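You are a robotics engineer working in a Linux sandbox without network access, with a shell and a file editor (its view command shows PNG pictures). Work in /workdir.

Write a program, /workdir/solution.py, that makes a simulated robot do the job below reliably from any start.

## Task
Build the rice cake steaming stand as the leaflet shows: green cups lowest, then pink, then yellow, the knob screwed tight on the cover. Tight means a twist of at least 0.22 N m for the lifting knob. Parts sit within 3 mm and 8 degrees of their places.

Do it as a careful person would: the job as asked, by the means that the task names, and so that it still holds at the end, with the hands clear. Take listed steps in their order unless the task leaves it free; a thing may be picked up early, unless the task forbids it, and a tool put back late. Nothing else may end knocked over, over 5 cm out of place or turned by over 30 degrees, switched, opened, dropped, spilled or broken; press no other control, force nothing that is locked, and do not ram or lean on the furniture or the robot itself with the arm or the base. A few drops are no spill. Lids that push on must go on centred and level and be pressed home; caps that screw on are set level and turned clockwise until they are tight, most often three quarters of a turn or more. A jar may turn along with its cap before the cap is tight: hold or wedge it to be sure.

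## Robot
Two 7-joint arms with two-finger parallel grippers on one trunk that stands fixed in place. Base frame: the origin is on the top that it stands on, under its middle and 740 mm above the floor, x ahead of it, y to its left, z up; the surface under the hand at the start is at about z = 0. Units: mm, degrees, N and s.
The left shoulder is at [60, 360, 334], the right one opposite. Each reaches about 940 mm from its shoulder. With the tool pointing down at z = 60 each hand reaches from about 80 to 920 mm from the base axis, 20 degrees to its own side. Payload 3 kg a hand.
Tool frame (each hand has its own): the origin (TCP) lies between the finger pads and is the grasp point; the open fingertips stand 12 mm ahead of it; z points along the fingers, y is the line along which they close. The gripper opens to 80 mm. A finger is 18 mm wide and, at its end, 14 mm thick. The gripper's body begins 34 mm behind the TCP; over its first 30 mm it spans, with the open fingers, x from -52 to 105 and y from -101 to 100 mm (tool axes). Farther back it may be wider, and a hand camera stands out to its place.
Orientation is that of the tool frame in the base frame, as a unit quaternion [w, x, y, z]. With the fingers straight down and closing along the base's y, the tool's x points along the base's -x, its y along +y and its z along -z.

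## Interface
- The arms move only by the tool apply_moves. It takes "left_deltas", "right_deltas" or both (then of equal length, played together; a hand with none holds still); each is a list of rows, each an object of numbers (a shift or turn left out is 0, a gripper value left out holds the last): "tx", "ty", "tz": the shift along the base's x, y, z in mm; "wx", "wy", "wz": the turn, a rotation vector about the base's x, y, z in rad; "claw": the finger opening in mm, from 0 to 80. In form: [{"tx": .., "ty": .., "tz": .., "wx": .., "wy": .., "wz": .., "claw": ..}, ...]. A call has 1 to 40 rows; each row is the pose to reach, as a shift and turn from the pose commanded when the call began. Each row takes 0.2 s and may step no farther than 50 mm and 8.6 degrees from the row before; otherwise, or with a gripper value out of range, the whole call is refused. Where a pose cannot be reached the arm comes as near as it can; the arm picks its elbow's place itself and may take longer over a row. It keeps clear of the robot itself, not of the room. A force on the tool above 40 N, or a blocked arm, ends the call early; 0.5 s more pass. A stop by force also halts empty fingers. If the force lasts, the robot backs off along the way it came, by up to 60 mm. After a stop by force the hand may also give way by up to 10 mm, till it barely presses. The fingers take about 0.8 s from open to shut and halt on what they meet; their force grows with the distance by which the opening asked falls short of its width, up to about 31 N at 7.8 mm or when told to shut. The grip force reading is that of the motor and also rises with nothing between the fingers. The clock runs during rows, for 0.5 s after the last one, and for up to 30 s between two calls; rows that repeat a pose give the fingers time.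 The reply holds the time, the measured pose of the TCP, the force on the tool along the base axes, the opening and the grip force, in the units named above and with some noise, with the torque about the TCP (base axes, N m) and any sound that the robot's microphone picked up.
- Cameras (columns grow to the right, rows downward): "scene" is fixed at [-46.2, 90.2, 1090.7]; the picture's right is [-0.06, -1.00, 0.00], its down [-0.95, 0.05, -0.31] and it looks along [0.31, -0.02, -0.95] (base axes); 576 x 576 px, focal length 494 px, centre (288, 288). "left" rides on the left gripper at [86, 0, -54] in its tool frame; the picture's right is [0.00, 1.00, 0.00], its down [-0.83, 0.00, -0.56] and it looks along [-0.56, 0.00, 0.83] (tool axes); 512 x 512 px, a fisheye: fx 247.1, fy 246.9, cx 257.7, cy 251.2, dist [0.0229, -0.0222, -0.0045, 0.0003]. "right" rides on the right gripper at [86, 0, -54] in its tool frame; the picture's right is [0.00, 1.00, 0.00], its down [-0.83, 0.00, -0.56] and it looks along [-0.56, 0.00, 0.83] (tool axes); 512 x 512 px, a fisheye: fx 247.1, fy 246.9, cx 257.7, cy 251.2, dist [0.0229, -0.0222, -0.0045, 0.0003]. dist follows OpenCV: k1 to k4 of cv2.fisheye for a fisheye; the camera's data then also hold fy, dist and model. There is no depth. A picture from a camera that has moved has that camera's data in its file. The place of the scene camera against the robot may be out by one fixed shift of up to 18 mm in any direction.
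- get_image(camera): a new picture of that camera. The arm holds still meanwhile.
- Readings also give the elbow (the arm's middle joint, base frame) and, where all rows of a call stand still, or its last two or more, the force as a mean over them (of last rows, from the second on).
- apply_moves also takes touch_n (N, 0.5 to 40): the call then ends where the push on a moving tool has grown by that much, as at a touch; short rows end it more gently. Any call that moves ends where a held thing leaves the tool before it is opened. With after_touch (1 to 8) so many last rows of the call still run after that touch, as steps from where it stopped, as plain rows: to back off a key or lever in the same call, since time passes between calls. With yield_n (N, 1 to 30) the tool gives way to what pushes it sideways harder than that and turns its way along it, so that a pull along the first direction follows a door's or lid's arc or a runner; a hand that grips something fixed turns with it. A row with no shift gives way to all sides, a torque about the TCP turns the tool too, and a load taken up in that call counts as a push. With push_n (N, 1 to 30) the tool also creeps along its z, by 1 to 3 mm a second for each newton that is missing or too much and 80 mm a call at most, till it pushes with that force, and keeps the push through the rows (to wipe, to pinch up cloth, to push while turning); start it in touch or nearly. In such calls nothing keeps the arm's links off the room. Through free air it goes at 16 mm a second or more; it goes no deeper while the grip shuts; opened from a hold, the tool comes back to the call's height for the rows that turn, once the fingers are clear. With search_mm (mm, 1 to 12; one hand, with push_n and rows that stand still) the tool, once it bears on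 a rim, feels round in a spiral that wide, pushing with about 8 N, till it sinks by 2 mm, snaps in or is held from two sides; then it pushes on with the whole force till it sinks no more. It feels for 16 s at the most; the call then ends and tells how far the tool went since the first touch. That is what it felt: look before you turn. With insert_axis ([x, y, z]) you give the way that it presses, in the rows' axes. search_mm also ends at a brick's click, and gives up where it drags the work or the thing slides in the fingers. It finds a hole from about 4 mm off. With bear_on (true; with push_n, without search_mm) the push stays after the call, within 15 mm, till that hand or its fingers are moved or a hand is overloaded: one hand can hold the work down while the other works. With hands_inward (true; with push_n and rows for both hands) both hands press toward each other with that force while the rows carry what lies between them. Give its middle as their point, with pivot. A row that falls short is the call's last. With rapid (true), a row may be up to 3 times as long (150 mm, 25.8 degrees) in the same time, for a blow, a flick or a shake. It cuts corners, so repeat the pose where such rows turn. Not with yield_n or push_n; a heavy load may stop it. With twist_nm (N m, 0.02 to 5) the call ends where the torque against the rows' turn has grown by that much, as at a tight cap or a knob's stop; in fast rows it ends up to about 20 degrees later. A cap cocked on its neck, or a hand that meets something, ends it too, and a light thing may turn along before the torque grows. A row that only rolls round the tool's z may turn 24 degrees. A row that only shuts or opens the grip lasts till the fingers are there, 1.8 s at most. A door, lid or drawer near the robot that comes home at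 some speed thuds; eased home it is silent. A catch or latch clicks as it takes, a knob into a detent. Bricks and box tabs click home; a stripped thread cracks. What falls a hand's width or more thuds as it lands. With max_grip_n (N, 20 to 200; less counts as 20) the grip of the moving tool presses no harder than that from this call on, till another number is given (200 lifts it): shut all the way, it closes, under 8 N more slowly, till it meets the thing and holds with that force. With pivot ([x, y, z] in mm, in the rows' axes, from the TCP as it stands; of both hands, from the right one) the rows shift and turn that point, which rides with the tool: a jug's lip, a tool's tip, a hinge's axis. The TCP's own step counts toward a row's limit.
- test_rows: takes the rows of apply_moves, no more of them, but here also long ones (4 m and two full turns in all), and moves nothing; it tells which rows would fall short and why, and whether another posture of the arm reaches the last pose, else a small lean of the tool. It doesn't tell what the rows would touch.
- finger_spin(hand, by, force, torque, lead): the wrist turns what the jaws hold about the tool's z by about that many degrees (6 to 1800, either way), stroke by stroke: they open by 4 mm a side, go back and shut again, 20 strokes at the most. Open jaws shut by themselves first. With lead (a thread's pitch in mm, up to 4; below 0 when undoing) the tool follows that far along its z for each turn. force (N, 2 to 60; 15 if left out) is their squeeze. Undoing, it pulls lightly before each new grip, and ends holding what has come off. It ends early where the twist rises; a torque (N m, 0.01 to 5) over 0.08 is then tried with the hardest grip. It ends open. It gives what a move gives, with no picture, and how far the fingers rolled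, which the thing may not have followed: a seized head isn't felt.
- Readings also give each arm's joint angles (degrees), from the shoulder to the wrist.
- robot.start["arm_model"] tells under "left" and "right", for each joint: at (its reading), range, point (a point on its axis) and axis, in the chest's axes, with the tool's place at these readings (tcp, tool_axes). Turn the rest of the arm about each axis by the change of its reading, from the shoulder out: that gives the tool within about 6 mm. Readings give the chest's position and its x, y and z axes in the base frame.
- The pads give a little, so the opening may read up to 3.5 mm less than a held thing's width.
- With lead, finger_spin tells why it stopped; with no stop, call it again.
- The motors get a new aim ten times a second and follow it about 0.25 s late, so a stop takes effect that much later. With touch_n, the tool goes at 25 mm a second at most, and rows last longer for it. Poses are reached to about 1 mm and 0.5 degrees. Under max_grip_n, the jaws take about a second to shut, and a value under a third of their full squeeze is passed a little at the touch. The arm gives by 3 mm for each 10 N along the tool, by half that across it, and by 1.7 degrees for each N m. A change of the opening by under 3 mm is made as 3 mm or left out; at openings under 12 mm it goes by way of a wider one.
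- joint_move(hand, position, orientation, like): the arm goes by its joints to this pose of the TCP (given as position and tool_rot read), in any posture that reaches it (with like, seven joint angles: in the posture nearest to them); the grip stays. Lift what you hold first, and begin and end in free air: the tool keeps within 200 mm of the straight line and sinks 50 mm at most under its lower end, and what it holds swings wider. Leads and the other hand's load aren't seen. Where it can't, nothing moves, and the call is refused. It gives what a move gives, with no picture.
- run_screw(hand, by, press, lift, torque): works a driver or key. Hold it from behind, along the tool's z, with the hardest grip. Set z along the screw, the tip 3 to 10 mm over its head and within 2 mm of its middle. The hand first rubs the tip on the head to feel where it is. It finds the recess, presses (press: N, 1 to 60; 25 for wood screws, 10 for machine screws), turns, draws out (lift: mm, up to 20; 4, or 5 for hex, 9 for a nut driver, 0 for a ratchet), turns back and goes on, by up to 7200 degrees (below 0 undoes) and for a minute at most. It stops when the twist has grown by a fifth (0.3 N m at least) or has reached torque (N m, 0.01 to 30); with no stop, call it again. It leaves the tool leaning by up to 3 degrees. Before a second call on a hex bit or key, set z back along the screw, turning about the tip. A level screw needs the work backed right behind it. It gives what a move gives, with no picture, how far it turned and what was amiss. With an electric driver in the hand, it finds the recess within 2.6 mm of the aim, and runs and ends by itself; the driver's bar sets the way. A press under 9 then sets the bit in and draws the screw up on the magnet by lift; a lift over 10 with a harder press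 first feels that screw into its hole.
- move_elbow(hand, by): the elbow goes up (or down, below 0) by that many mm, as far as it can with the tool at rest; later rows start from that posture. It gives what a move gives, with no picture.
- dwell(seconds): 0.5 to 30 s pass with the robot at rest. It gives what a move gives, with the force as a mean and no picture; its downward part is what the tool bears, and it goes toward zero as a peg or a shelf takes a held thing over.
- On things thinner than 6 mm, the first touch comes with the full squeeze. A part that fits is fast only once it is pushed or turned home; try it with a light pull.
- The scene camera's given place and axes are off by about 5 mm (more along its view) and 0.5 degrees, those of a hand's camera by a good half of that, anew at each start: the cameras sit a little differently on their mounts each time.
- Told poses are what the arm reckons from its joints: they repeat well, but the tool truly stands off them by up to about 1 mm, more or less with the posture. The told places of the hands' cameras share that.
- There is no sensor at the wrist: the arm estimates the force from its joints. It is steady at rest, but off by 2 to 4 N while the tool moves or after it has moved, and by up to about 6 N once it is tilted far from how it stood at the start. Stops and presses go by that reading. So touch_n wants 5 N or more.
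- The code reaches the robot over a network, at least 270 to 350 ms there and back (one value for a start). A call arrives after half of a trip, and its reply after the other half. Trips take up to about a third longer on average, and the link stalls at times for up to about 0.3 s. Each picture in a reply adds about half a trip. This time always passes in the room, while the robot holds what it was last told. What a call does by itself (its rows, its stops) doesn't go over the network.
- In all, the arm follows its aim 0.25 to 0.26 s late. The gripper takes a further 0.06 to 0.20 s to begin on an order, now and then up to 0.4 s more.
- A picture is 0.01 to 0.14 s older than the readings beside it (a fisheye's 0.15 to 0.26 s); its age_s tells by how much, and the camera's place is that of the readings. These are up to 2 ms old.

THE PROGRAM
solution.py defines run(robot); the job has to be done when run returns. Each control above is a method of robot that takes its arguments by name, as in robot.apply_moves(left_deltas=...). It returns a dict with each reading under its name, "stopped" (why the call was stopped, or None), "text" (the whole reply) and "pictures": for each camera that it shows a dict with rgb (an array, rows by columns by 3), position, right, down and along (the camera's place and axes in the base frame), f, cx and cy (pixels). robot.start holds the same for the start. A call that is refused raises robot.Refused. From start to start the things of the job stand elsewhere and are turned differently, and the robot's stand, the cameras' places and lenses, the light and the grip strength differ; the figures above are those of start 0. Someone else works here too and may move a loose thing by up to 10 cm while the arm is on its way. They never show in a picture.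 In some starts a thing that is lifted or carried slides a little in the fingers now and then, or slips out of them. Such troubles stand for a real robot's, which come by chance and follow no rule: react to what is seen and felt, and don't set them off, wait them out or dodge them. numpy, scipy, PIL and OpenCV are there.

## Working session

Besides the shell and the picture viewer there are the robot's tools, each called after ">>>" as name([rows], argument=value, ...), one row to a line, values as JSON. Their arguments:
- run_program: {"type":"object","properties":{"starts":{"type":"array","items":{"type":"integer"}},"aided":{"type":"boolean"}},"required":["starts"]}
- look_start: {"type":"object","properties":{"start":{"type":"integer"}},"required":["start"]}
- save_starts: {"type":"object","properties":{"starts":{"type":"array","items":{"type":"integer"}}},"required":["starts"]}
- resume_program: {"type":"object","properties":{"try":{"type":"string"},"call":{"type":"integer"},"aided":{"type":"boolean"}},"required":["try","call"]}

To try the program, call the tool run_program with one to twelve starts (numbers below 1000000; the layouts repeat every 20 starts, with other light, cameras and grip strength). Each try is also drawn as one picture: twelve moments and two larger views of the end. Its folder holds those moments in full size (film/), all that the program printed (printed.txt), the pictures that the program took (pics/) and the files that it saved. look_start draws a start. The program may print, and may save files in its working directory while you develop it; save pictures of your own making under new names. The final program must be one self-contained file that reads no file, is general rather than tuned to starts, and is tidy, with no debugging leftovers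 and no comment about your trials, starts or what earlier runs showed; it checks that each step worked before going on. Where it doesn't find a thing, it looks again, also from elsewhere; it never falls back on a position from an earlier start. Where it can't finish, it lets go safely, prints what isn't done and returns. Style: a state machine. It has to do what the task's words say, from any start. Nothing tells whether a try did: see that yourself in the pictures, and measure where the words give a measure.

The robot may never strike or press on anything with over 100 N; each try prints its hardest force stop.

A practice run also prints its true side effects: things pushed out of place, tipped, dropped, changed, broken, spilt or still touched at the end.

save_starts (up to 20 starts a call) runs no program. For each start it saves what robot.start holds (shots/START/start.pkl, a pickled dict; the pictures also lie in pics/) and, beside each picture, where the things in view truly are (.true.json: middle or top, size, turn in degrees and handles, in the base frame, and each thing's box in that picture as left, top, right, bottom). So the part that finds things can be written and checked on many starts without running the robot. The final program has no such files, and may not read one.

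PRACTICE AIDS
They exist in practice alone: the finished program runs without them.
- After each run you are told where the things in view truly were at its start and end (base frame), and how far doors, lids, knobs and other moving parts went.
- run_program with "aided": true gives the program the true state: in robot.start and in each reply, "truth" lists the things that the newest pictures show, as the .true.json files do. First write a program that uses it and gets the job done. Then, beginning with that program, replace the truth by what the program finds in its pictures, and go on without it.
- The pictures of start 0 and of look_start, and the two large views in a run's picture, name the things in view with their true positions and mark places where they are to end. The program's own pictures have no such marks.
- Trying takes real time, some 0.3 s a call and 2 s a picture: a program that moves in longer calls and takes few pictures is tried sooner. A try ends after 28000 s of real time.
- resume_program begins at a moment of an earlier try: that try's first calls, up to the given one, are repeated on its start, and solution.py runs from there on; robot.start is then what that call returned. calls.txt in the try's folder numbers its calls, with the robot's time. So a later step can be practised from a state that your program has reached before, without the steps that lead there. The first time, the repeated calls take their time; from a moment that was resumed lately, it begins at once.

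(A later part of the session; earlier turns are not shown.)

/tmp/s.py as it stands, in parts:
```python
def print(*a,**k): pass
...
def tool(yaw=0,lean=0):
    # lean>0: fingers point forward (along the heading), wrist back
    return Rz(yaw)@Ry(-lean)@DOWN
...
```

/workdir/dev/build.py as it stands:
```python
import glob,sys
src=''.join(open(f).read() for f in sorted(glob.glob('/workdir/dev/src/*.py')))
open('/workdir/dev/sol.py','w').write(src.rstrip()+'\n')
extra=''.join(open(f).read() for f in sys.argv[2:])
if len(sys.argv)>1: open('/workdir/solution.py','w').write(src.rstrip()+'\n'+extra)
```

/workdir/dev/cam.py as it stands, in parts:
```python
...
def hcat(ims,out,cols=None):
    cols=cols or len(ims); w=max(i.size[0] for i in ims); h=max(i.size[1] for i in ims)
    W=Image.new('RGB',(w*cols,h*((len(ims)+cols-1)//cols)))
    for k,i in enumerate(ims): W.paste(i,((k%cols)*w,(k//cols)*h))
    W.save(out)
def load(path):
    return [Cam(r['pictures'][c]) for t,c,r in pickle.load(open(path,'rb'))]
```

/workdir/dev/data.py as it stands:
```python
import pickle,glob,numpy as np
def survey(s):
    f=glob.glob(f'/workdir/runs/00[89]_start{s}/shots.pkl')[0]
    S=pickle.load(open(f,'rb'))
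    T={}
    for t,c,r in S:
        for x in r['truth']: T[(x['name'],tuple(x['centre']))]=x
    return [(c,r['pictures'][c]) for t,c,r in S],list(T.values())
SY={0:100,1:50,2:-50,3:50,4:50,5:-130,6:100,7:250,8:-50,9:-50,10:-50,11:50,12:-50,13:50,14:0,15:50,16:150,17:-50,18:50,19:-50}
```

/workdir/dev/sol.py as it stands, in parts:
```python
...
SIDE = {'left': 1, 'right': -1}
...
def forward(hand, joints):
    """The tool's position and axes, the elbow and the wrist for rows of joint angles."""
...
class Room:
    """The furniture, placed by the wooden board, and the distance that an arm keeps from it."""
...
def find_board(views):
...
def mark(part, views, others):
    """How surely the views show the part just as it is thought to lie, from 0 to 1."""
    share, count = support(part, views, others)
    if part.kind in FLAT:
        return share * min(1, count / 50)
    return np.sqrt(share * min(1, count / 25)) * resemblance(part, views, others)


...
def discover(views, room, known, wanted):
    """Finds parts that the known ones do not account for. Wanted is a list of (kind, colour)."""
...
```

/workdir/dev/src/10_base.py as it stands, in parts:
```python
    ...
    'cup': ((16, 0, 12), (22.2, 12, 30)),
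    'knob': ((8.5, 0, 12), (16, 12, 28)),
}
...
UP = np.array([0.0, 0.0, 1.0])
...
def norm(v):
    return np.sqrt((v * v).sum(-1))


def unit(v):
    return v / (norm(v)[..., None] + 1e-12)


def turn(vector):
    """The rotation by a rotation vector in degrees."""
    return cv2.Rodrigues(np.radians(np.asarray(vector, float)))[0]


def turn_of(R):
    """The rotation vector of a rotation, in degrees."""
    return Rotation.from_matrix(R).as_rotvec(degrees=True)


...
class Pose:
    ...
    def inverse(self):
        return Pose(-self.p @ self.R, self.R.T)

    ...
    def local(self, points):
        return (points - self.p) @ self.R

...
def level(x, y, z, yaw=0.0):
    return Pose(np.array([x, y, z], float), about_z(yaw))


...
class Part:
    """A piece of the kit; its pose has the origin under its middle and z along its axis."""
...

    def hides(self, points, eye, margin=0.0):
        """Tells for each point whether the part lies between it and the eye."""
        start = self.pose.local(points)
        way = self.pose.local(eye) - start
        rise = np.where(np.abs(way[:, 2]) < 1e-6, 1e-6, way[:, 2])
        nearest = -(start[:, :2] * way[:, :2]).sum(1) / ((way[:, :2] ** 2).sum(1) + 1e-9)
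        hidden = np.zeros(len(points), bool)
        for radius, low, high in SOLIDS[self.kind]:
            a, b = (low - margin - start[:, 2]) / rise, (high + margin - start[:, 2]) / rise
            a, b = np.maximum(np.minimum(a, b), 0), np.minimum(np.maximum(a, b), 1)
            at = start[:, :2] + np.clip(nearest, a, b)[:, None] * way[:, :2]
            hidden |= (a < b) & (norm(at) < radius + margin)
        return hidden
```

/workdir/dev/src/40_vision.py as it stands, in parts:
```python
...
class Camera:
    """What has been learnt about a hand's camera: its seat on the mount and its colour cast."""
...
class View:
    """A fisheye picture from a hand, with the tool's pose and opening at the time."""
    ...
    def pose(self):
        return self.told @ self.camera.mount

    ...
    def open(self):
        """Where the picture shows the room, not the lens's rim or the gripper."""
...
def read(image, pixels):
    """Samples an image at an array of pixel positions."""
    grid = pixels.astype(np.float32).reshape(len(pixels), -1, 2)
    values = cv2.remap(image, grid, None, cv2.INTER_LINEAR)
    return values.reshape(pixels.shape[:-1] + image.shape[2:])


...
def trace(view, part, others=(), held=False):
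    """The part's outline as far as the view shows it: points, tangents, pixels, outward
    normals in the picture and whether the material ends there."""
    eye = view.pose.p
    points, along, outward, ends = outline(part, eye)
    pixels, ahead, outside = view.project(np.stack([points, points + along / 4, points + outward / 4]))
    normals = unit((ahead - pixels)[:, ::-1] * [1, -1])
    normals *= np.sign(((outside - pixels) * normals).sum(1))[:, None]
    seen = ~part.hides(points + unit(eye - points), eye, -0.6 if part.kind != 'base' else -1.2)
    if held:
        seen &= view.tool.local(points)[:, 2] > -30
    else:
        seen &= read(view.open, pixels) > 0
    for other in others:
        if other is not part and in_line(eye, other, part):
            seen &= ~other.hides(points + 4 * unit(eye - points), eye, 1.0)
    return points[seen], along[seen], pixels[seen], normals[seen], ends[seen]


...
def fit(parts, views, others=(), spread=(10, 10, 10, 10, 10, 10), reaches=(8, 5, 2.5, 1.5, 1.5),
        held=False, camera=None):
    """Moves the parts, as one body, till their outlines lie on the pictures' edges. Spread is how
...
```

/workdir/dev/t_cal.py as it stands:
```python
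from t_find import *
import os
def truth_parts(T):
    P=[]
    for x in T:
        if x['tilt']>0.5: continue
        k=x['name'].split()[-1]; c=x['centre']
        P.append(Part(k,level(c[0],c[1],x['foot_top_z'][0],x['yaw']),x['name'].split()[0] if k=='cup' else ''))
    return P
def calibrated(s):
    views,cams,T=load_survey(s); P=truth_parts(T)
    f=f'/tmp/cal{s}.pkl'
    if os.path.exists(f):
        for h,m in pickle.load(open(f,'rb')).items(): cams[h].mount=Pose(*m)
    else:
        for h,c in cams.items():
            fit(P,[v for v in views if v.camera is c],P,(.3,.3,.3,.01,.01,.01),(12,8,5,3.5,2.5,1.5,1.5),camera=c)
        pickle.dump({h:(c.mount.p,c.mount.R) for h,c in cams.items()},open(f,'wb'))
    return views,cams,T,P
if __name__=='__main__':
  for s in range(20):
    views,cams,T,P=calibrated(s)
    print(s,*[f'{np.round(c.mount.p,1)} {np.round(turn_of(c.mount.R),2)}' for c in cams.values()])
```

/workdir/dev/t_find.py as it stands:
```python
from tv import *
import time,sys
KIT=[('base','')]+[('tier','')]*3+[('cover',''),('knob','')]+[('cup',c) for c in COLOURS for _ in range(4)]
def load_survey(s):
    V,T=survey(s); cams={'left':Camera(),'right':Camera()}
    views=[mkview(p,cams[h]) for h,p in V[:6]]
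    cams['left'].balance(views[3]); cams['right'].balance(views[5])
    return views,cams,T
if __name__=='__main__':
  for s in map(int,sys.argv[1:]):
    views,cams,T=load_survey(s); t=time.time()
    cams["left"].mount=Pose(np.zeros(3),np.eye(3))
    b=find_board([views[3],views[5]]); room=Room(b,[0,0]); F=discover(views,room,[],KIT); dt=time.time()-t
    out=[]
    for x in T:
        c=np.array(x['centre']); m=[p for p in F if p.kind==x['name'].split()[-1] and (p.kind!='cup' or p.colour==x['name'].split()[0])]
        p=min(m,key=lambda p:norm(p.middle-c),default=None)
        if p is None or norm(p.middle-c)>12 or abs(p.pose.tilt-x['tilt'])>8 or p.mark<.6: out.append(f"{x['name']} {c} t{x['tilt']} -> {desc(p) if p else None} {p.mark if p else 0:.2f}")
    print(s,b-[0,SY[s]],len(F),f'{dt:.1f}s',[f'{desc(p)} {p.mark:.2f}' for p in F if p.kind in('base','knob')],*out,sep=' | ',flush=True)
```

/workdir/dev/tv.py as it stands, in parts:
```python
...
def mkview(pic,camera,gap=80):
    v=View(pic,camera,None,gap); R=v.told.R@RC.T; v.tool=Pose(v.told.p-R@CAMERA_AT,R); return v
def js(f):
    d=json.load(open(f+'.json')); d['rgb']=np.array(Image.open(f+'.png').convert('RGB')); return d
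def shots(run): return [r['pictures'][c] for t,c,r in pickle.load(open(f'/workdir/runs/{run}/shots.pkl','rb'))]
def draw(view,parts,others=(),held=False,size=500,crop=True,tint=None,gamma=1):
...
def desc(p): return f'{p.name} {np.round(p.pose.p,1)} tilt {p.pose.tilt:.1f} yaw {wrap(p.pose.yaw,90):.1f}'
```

View /tmp/a.png

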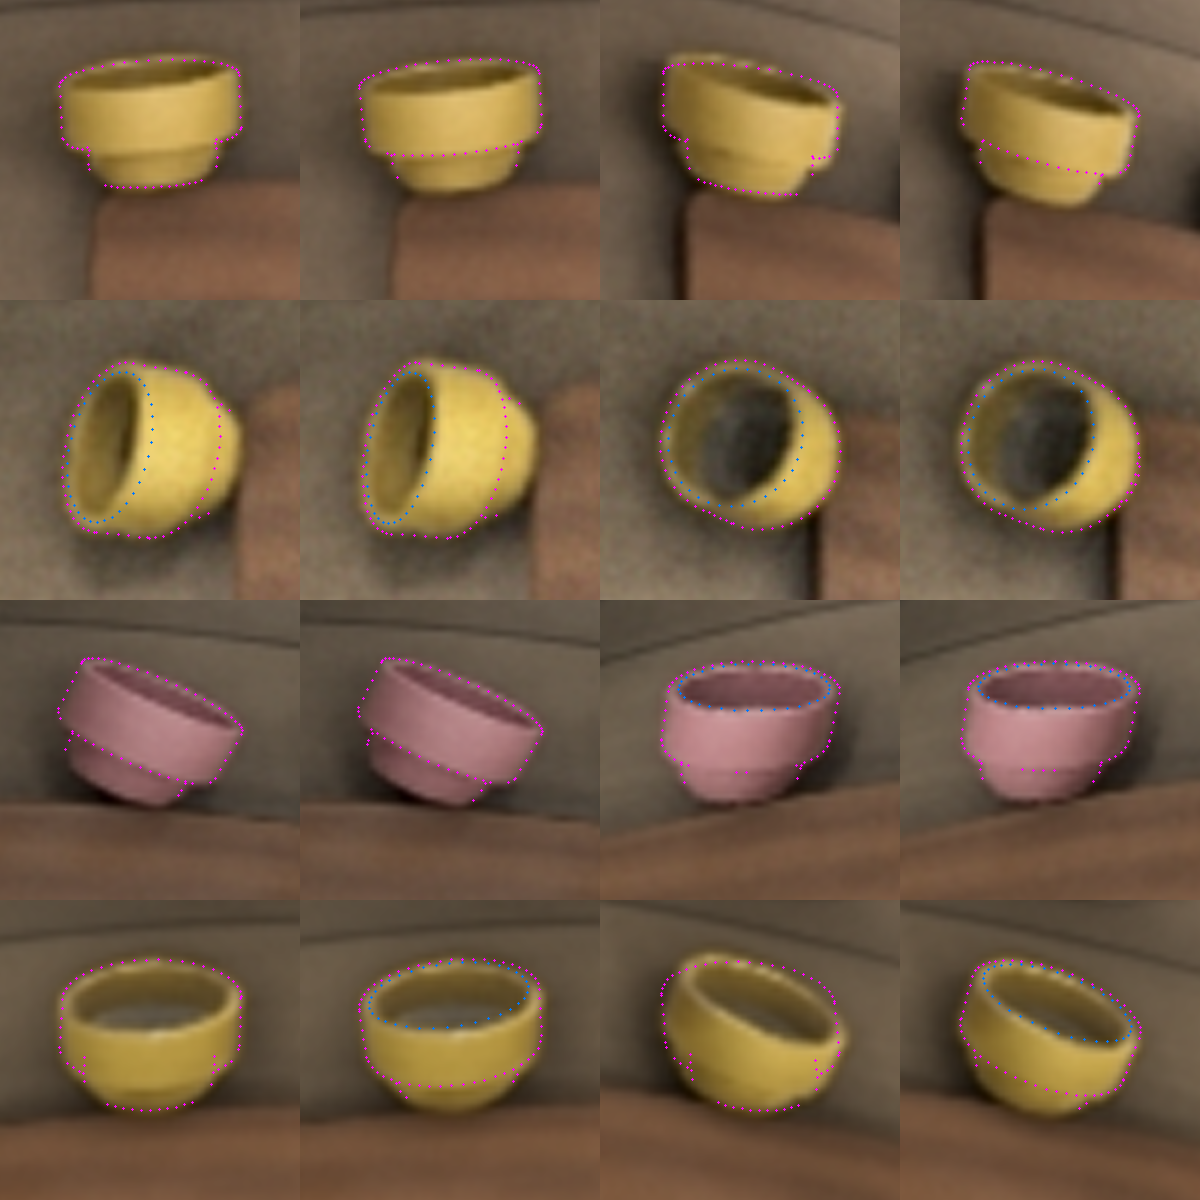

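```bash
cd /workdir/dev; python3 - <<'E'
p='src/10_base.py'; s=open(p).read()
s=s.replace('''    def hides(self, points, eye, margin=0.0):
        """Tells for each point whether the part lies between it and the eye."""''','''    def hides(self, points, eye, margin=0.0, own=False):
        """Tells for each point whether the part lies between it and the eye. Points of its own
        are not hidden by the cylinder that they belong to."""''')
s=s.replace('''            hidden |= (a < b) & (norm(at) < radius + margin)
''','''            within = (norm(start[:, :2]) < radius + 0.1) & (np.abs(2 * start[:, 2] - low - high) < high - low + 0.2)
            hidden |= (a < b) & (norm(at) < radius + margin) & ~(own & within)
''')
open(p,'w').write(s)
p='src/40_vision.py'; s=open(p).read()
s=s.replace("""    seen = ~part.hides(points + unit(eye - points), eye, -0.6 if part.kind != 'base' else -1.2)
""","""    seen = ~part.hides(points, eye, -1.2, True)
    ends = ends & ~part.hides(points, 2 * points - eye, -1.2, True)
""")
open(p,'w').write(s)
E
python3 build.py; cat > t_c5.py <<'E'
from tv import *
import sol
cam=Camera(); cam.mount=Pose(np.array([1.2,-.4,11.]),turn([.1,-.1,-.1]))
v=mkview(js(f'/workdir/runs/006_start0/pics/049_right'),cam,43); cam.brightness=70
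c=Part('cup',Pose(v.tool.p-26*UP,np.eye(3)),'green'); fit([c],[v],spread=(5,5,5,5,5,5),held=True); print(desc(c),v.tool.local(c.pose.p),mark(c,[v],[]))
ims=[draw(v,[c],held=True,size=620,gamma=.6)]
S=shots('004_start0')
for i in (16,17):
    print(S[i]['position'])
cam2=Camera(); cam2.mount=Pose(np.array([1.2,1,3.3]),np.eye(3))
V=[mkview(S[i],cam2) for i in (16,17)]; cam2.brightness=80
k=Part('knob',level(474,52,14)); fit([k],V,spread=(5,5,3,1,1,1),reaches=(12,8,5,2.5,1.5)); print(desc(k),mark(k,V,[]))
ims+=[draw(v,[k],size=620,gamma=.5) for v in V]
hcat(ims,'/tmp/a.png',3)
E
python3 t_c5.py
```

```text
green cup [300.9 -89.  104. ] tilt 1.1 yaw -0.0 [10.34070532  1.07371651 24.5227266 ] 0.7659354459845937
[477.7 155.7 117.5]
[401.9 124.5 116.7]
knob [472.9  52.   10.9] tilt 0.1 yaw -0.0 0.7232479738440671
```

View /tmp/a.png

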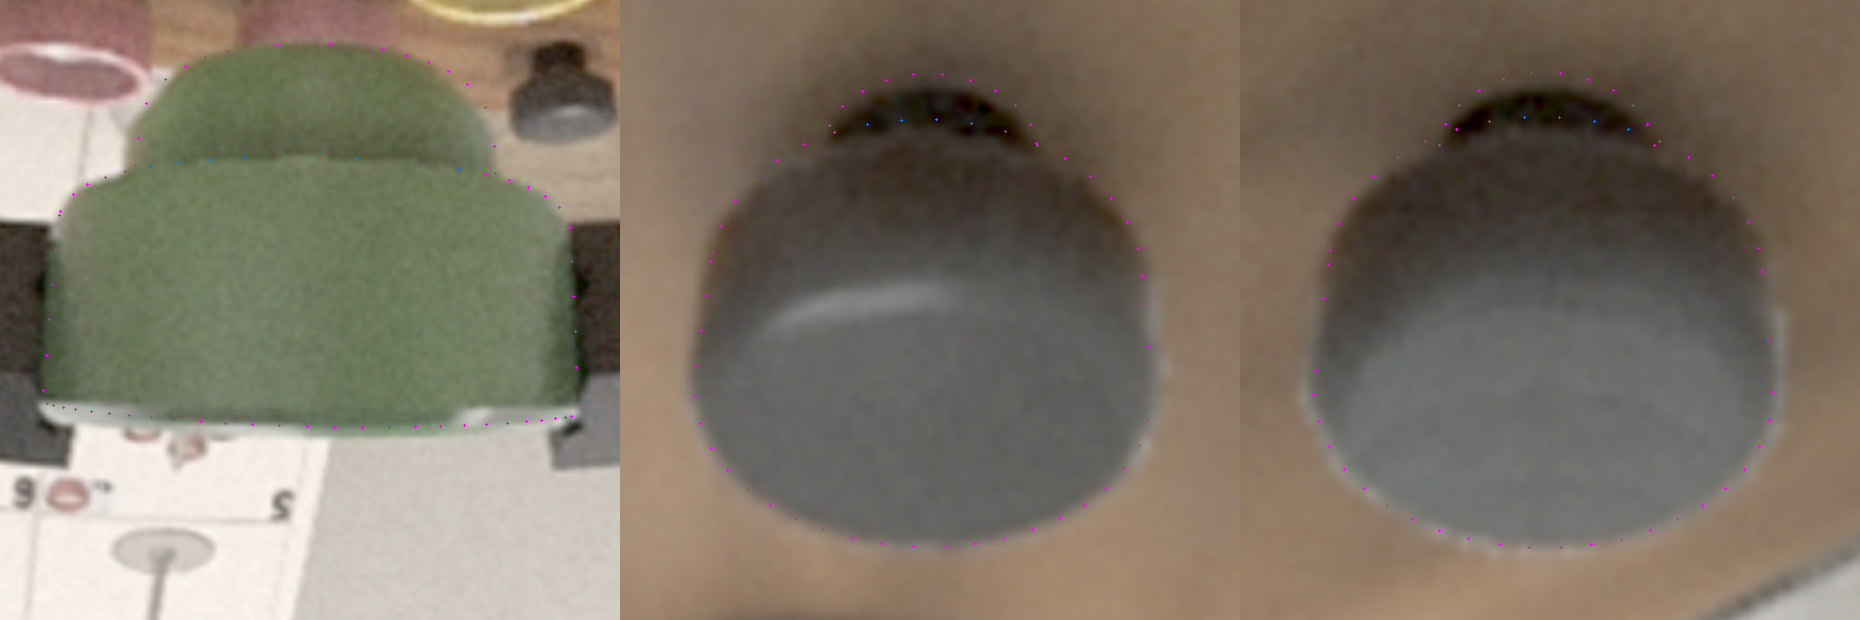

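```bash
cd /workdir/dev; sed -i "s/'knob': ((8.5, 0, 12), (16, 12, 28))/'knob': ((8, 0, 11), (16.2, 11, 25))/" src/10_base.py; python3 build.py; cat > t_find2.py <<'E'
from t_cal import *
for s in map(int,sys.argv[1:]):
    views,cams,T,P=calibrated(s); t=time.time()
    b=find_board([views[3],views[5]]); room=Room(b,[0,0]); F=discover(views,room,[],KIT); dt=time.time()-t
    out=[]; worst=0
    for x in T:
        c=np.array(x['centre']); m=[p for p in F if p.kind==x['name'].split()[-1] and (p.kind!='cup' or p.colour==x['name'].split()[0])]
        p=min(m,key=lambda p:norm(p.middle-c),default=None)
        if p is None or norm(p.middle-c)>4 or abs(p.pose.tilt-x['tilt'])>6 or p.mark<.65: out.append(f"{x['name']} {c} t{x['tilt']} -> {np.round(p.middle-c,1) if p else None} t{p.pose.tilt:.0f} {p.mark if p else 0:.2f}")
        else: worst=max(worst,norm(p.middle-c))
    print(s,len(F),f'{dt:.1f}s {worst:.1f}',[f'{desc(p)} {p.mark:.2f}' for p in F if p.kind in('knob')],*out,sep=' | ',flush=True)
E
(python3 t_find2.py 0 1 2 3 4 5 6 7 8 9 > /tmp/a.txt & python3 t_find2.py 10 11 12 13 14 15 16 17 18 19 > /tmp/b.txt; wait); cat /tmp/a.txt /tmp/b.txt | cut -c1-420
```

```text
0 | 18 | 13.9s 2.0 | ['knob [490.2  51.6  32. ] tilt 90.6 yaw -1.8 0.70']
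1 | 18 | 13.7s 1.3 | ['knob [535.7  67.2  26.6] tilt 77.1 yaw -1.3 0.75'] | yellow cake cup [ 245. -271.   29.] t0 -> [0.3 0.2 0.1] t0 0.58 | yellow cake cup [ 385. -298.   29.] t0 -> [-0.2 -0.   0.5] t0 0.64 | yellow cake cup [503. -73.  29.] t0 -> [ 0.  -0.3 -0.1] t0 0.62
2 | 18 | 13.4s 2.2 | ['knob [518.  -49.7  15.5] tilt 0.0 yaw -0.0 0.74']
3 | 18 | 13.5s 3.7 | ['knob [544.   45.7  18.1] tilt 94.0 yaw 0.8 0.68']
4 | 18 | 13.0s 1.5 | ['knob [500.7  28.9  14.4] tilt 0.0 yaw -0.0 0.70'] | green cake cup [193. -58.  19.] t55 -> [2.  0.6 0.2] t79 0.79 | green cake cup [ 197. -272.   16.] t4 -> [ 1.2 -0.2 -3.9] t0 0.66
5 | 18 | 15.1s 3.4 | ['knob [ 497.3 -154.    31.6] tilt 88.3 yaw -2.5 0.71'] | yellow cake cup [ 471. -561.   29.] t0 -> [ 1.9 -0.2 -3.8] t0 0.70
6 | 18 | 16.3s 1.5 | ['knob [538.6 118.9   8.4] tilt 63.2 yaw 2.5 0.55'] | green cake cup [198.  19.  16.] t4 -> [1.5 0.9 3.9] t0 0.73
7 | 18 | 15.6s 3.5 | ['knob [550.8 258.8  -1.3] tilt 0.0 yaw -0.0 0.76'] | green cake cup [ 370. -185.   19.] t56 -> [ 0.  -2.   2.5] t173 0.74
8 | 18 | 14.4s 2.2 | ['knob [490.3 -32.8  30.4] tilt 84.0 yaw 5.8 0.72']
9 | 18 | 14.9s 2.3 | ['knob [507.6 -67.1  14.6] tilt 0.1 yaw 0.0 0.76']
10 | 18 | 12.3s 3.0 | ['knob [522.1 -82.8  31.1] tilt 85.5 yaw 2.7 0.74']
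11 | 18 | 13.4s 1.3 | ['knob [502.5  17.9  14.4] tilt 0.0 yaw 0.1 0.73'] | pink cake cup [ 199. -291.   19.] t55 -> [ 2.4 -0.2  0.5] t81 0.80
12 | 18 | 15.0s 2.7 | ['knob [522.5 -16.4  14.7] tilt 0.0 yaw 0.0 0.78']
13 | 18 | 14.2s 3.7 | ['knob [491.8  76.6  13.9] tilt 0.1 yaw -0.1 0.75'] | yellow cake cup [ 357. -399.   15.] t0 -> [0.1 0.1 0.1] t0 0.63
14 | 18 | 12.9s 1.8 | ['knob [613.5  10.6  25.7] tilt 179.3 yaw 29.3 0.68'] | green cake cup [ 193. -144.   19.] t55 -> [ 2.6 -0.6  0.3] t80 0.78
15 | 18 | 11.9s 2.3 | ['knob [495.4   9.1  30.9] tilt 91.1 yaw -2.5 0.71'] | green cake cup [ 191. -359.   19.] t55 -> [ 2.5 -0.4  0.5] t78 0.75
16 | 18 | 12.4s 1.2 | ['knob [447.9 116.1  15.1] tilt 0.0 yaw -0.2 0.73'] | yellow cake cup [193.  63.  19.] t55 -> [ 1.3  0.2 -1.4] t49 0.80
17 | 18 | 18.2s 1.9 | ['knob [457.8 -32.1  14.1] tilt 0.0 yaw 0.0 0.69']
18 | 18 | 14.7s 2.9 | ['knob [537.2  45.1  29.8] tilt 85.9 yaw 2.8 0.67'] | yellow cake cup [188.  89.  15.] t0 -> [ 0.1  0.2 -0.6] t0 0.61
19 | 18 | 14.4s 1.9 | ['knob [490.7 -34.2  30.5] tilt 84.5 yaw 7.0 0.73']
```

```bash
cd /workdir/dev; ls ../shots | head -30 | tr '\n' ' '; cat > t_k.py <<'E'
from tv import *
import glob,time
for s in range(20):
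    f=f'/workdir/shots/{s}/start.pkl'
    d=pickle.load(open(f,'rb')); o=[]
    for h in SIDE:
        w,*x=d[h+'_tool_rot']; T=Pose(np.array(d[h+'_position']),Rotation.from_quat([*x,w]).as_matrix())
        v=View(d['pictures'][h],Camera(),T,80); m=T.inverse()@v.told
        q=np.array(d[h+'_joint angles']); p,R,e,_=forward(h,q); t=time.time(); Q=inverse(h,T); dt=time.time()-t
        P=forward(h,Q)
        o.append(f'{np.round(m.p,1)} {np.round(turn_of(m.R@RC.T),1)} fk {norm(p-T.p):.1f} {norm(turn_of(R@T.R.T)):.2f} ik {np.abs(Q-q).max(1).min():.0f} {norm(P[0]-T.p).max():.2f} {dt*1e3:.1f}ms')
    if s%3==0: print(s,*o,np.round(d['pictures']['scene']['position']),d['chest position'])
print({k:v for k,v in d['pictures']['left'].items() if k!='rgb'}); print(list(d))
E
python3 t_k.py
```

```text
0 1 10 11 12 13 14 15 16 17 18 19 2 3 4 5 6 7 8 9 0 [ 87.4  -0.4 -54.2] [-0.1 -0.3 -0.1] fk 0.4 0.09 ik 18 0.00 1.6ms [ 85.8  -0.1 -54.2] [-0.  -0.2  0. ] fk 0.7 0.04 ik 3 0.00 1.2ms [ -46.   90. 1091.] [-0.0, 0.1, 333.8]
3 [ 86.7   0.1 -54.1] [ 0.  -0.2  0. ] fk 1.0 0.11 ik 11 0.00 1.7ms [ 85.7   0.1 -54. ] [ 0.  -0.2  0.1] fk 0.2 0.05 ik 2 0.00 1.0ms [ -38. -110. 1045.] [0.2, 0.0, 334.1]
6 [ 85.4   0.3 -54.1] [ 0.  -0.2 -0. ] fk 0.8 0.01 ik 58 0.00 5.7ms [ 86.6   0.  -54.3] [ 0.  -0.2 -0.1] fk 0.8 0.12 ik 18 0.00 1.2ms [  17.  -47. 1083.] [0.0, -0.1, 334.0]
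9 [ 85.6  -0.3 -54. ] [-0.  -0.2  0.2] fk 0.2 0.08 ik 43 0.00 1.2ms [ 86.4   0.  -54.1] [-0.1 -0.2  0.1] fk 0.2 0.11 ik 1 0.00 1.2ms [-85.  -4. 876.] [-0.1, -0.1, 333.9]
12 [ 86.5   0.6 -54.2] [-0.1 -0.3 -0.1] fk 0.5 0.09 ik 22 0.00 1.1ms [ 86.2  -0.2 -54.6] [-0.1 -0.2  0. ] fk 0.4 0.13 ik 1 0.00 1.5ms [-85.  -0. 876.] [-0.1, -0.2, 334.1]
15 [ 85.4   0.5 -54.2] [-0.1 -0.2  0.1] fk 0.5 0.02 ik 1 0.00 1.2ms [ 86.6  -0.1 -54.1] [-0.1 -0.2  0.1] fk 0.6 0.13 ik 8 0.00 1.4ms [ -47.   23. 1095.] [-0.1, -0.1, 334.1]
18 [ 85.8  -0.8 -54.1] [ 0.1 -0.3  0. ] fk 0.3 0.13 ik 2 0.00 2.7ms [ 86.3   0.3 -54.6] [ 0.1 -0.2  0. ] fk 0.4 0.03 ik 10 0.00 1.1ms [  16.   75. 1113.] [-0.1, 0.2, 334.0]
{'position': array([570.7,  38.3, 342.7]), 'right': array([-2.3e-03,  1.0e+00,  9.0e-04]), 'down': array([0.827 , 0.0015, 0.5622]), 'along': array([ 0.5622,  0.0021, -0.827 ]), 'f': 247.1, 'cx': 257.7, 'cy': 251.2, 'fy': 246.9, 'dist': array([ 0.0229, -0.0222, -0.0045,  0.0003]), 'model': 'fisheye', 'age_s': 0.209}
['stopped', 'text', 'clock', 'left_position', 'left_tool_rot', 'left_wrist_force', 'left_wrist_torque', 'left_finger_gap', 'left_finger_force', 'left_joint angles', 'left_elbow', 'right_position', 'right_tool_rot', 'right_wrist_force', 'right_wrist_torque', 'right_finger_gap', 'right_finger_force', 'right_joint angles', 'right_elbow', 'chest position', 'chest axes', 'pictures', 'arm_model']
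```

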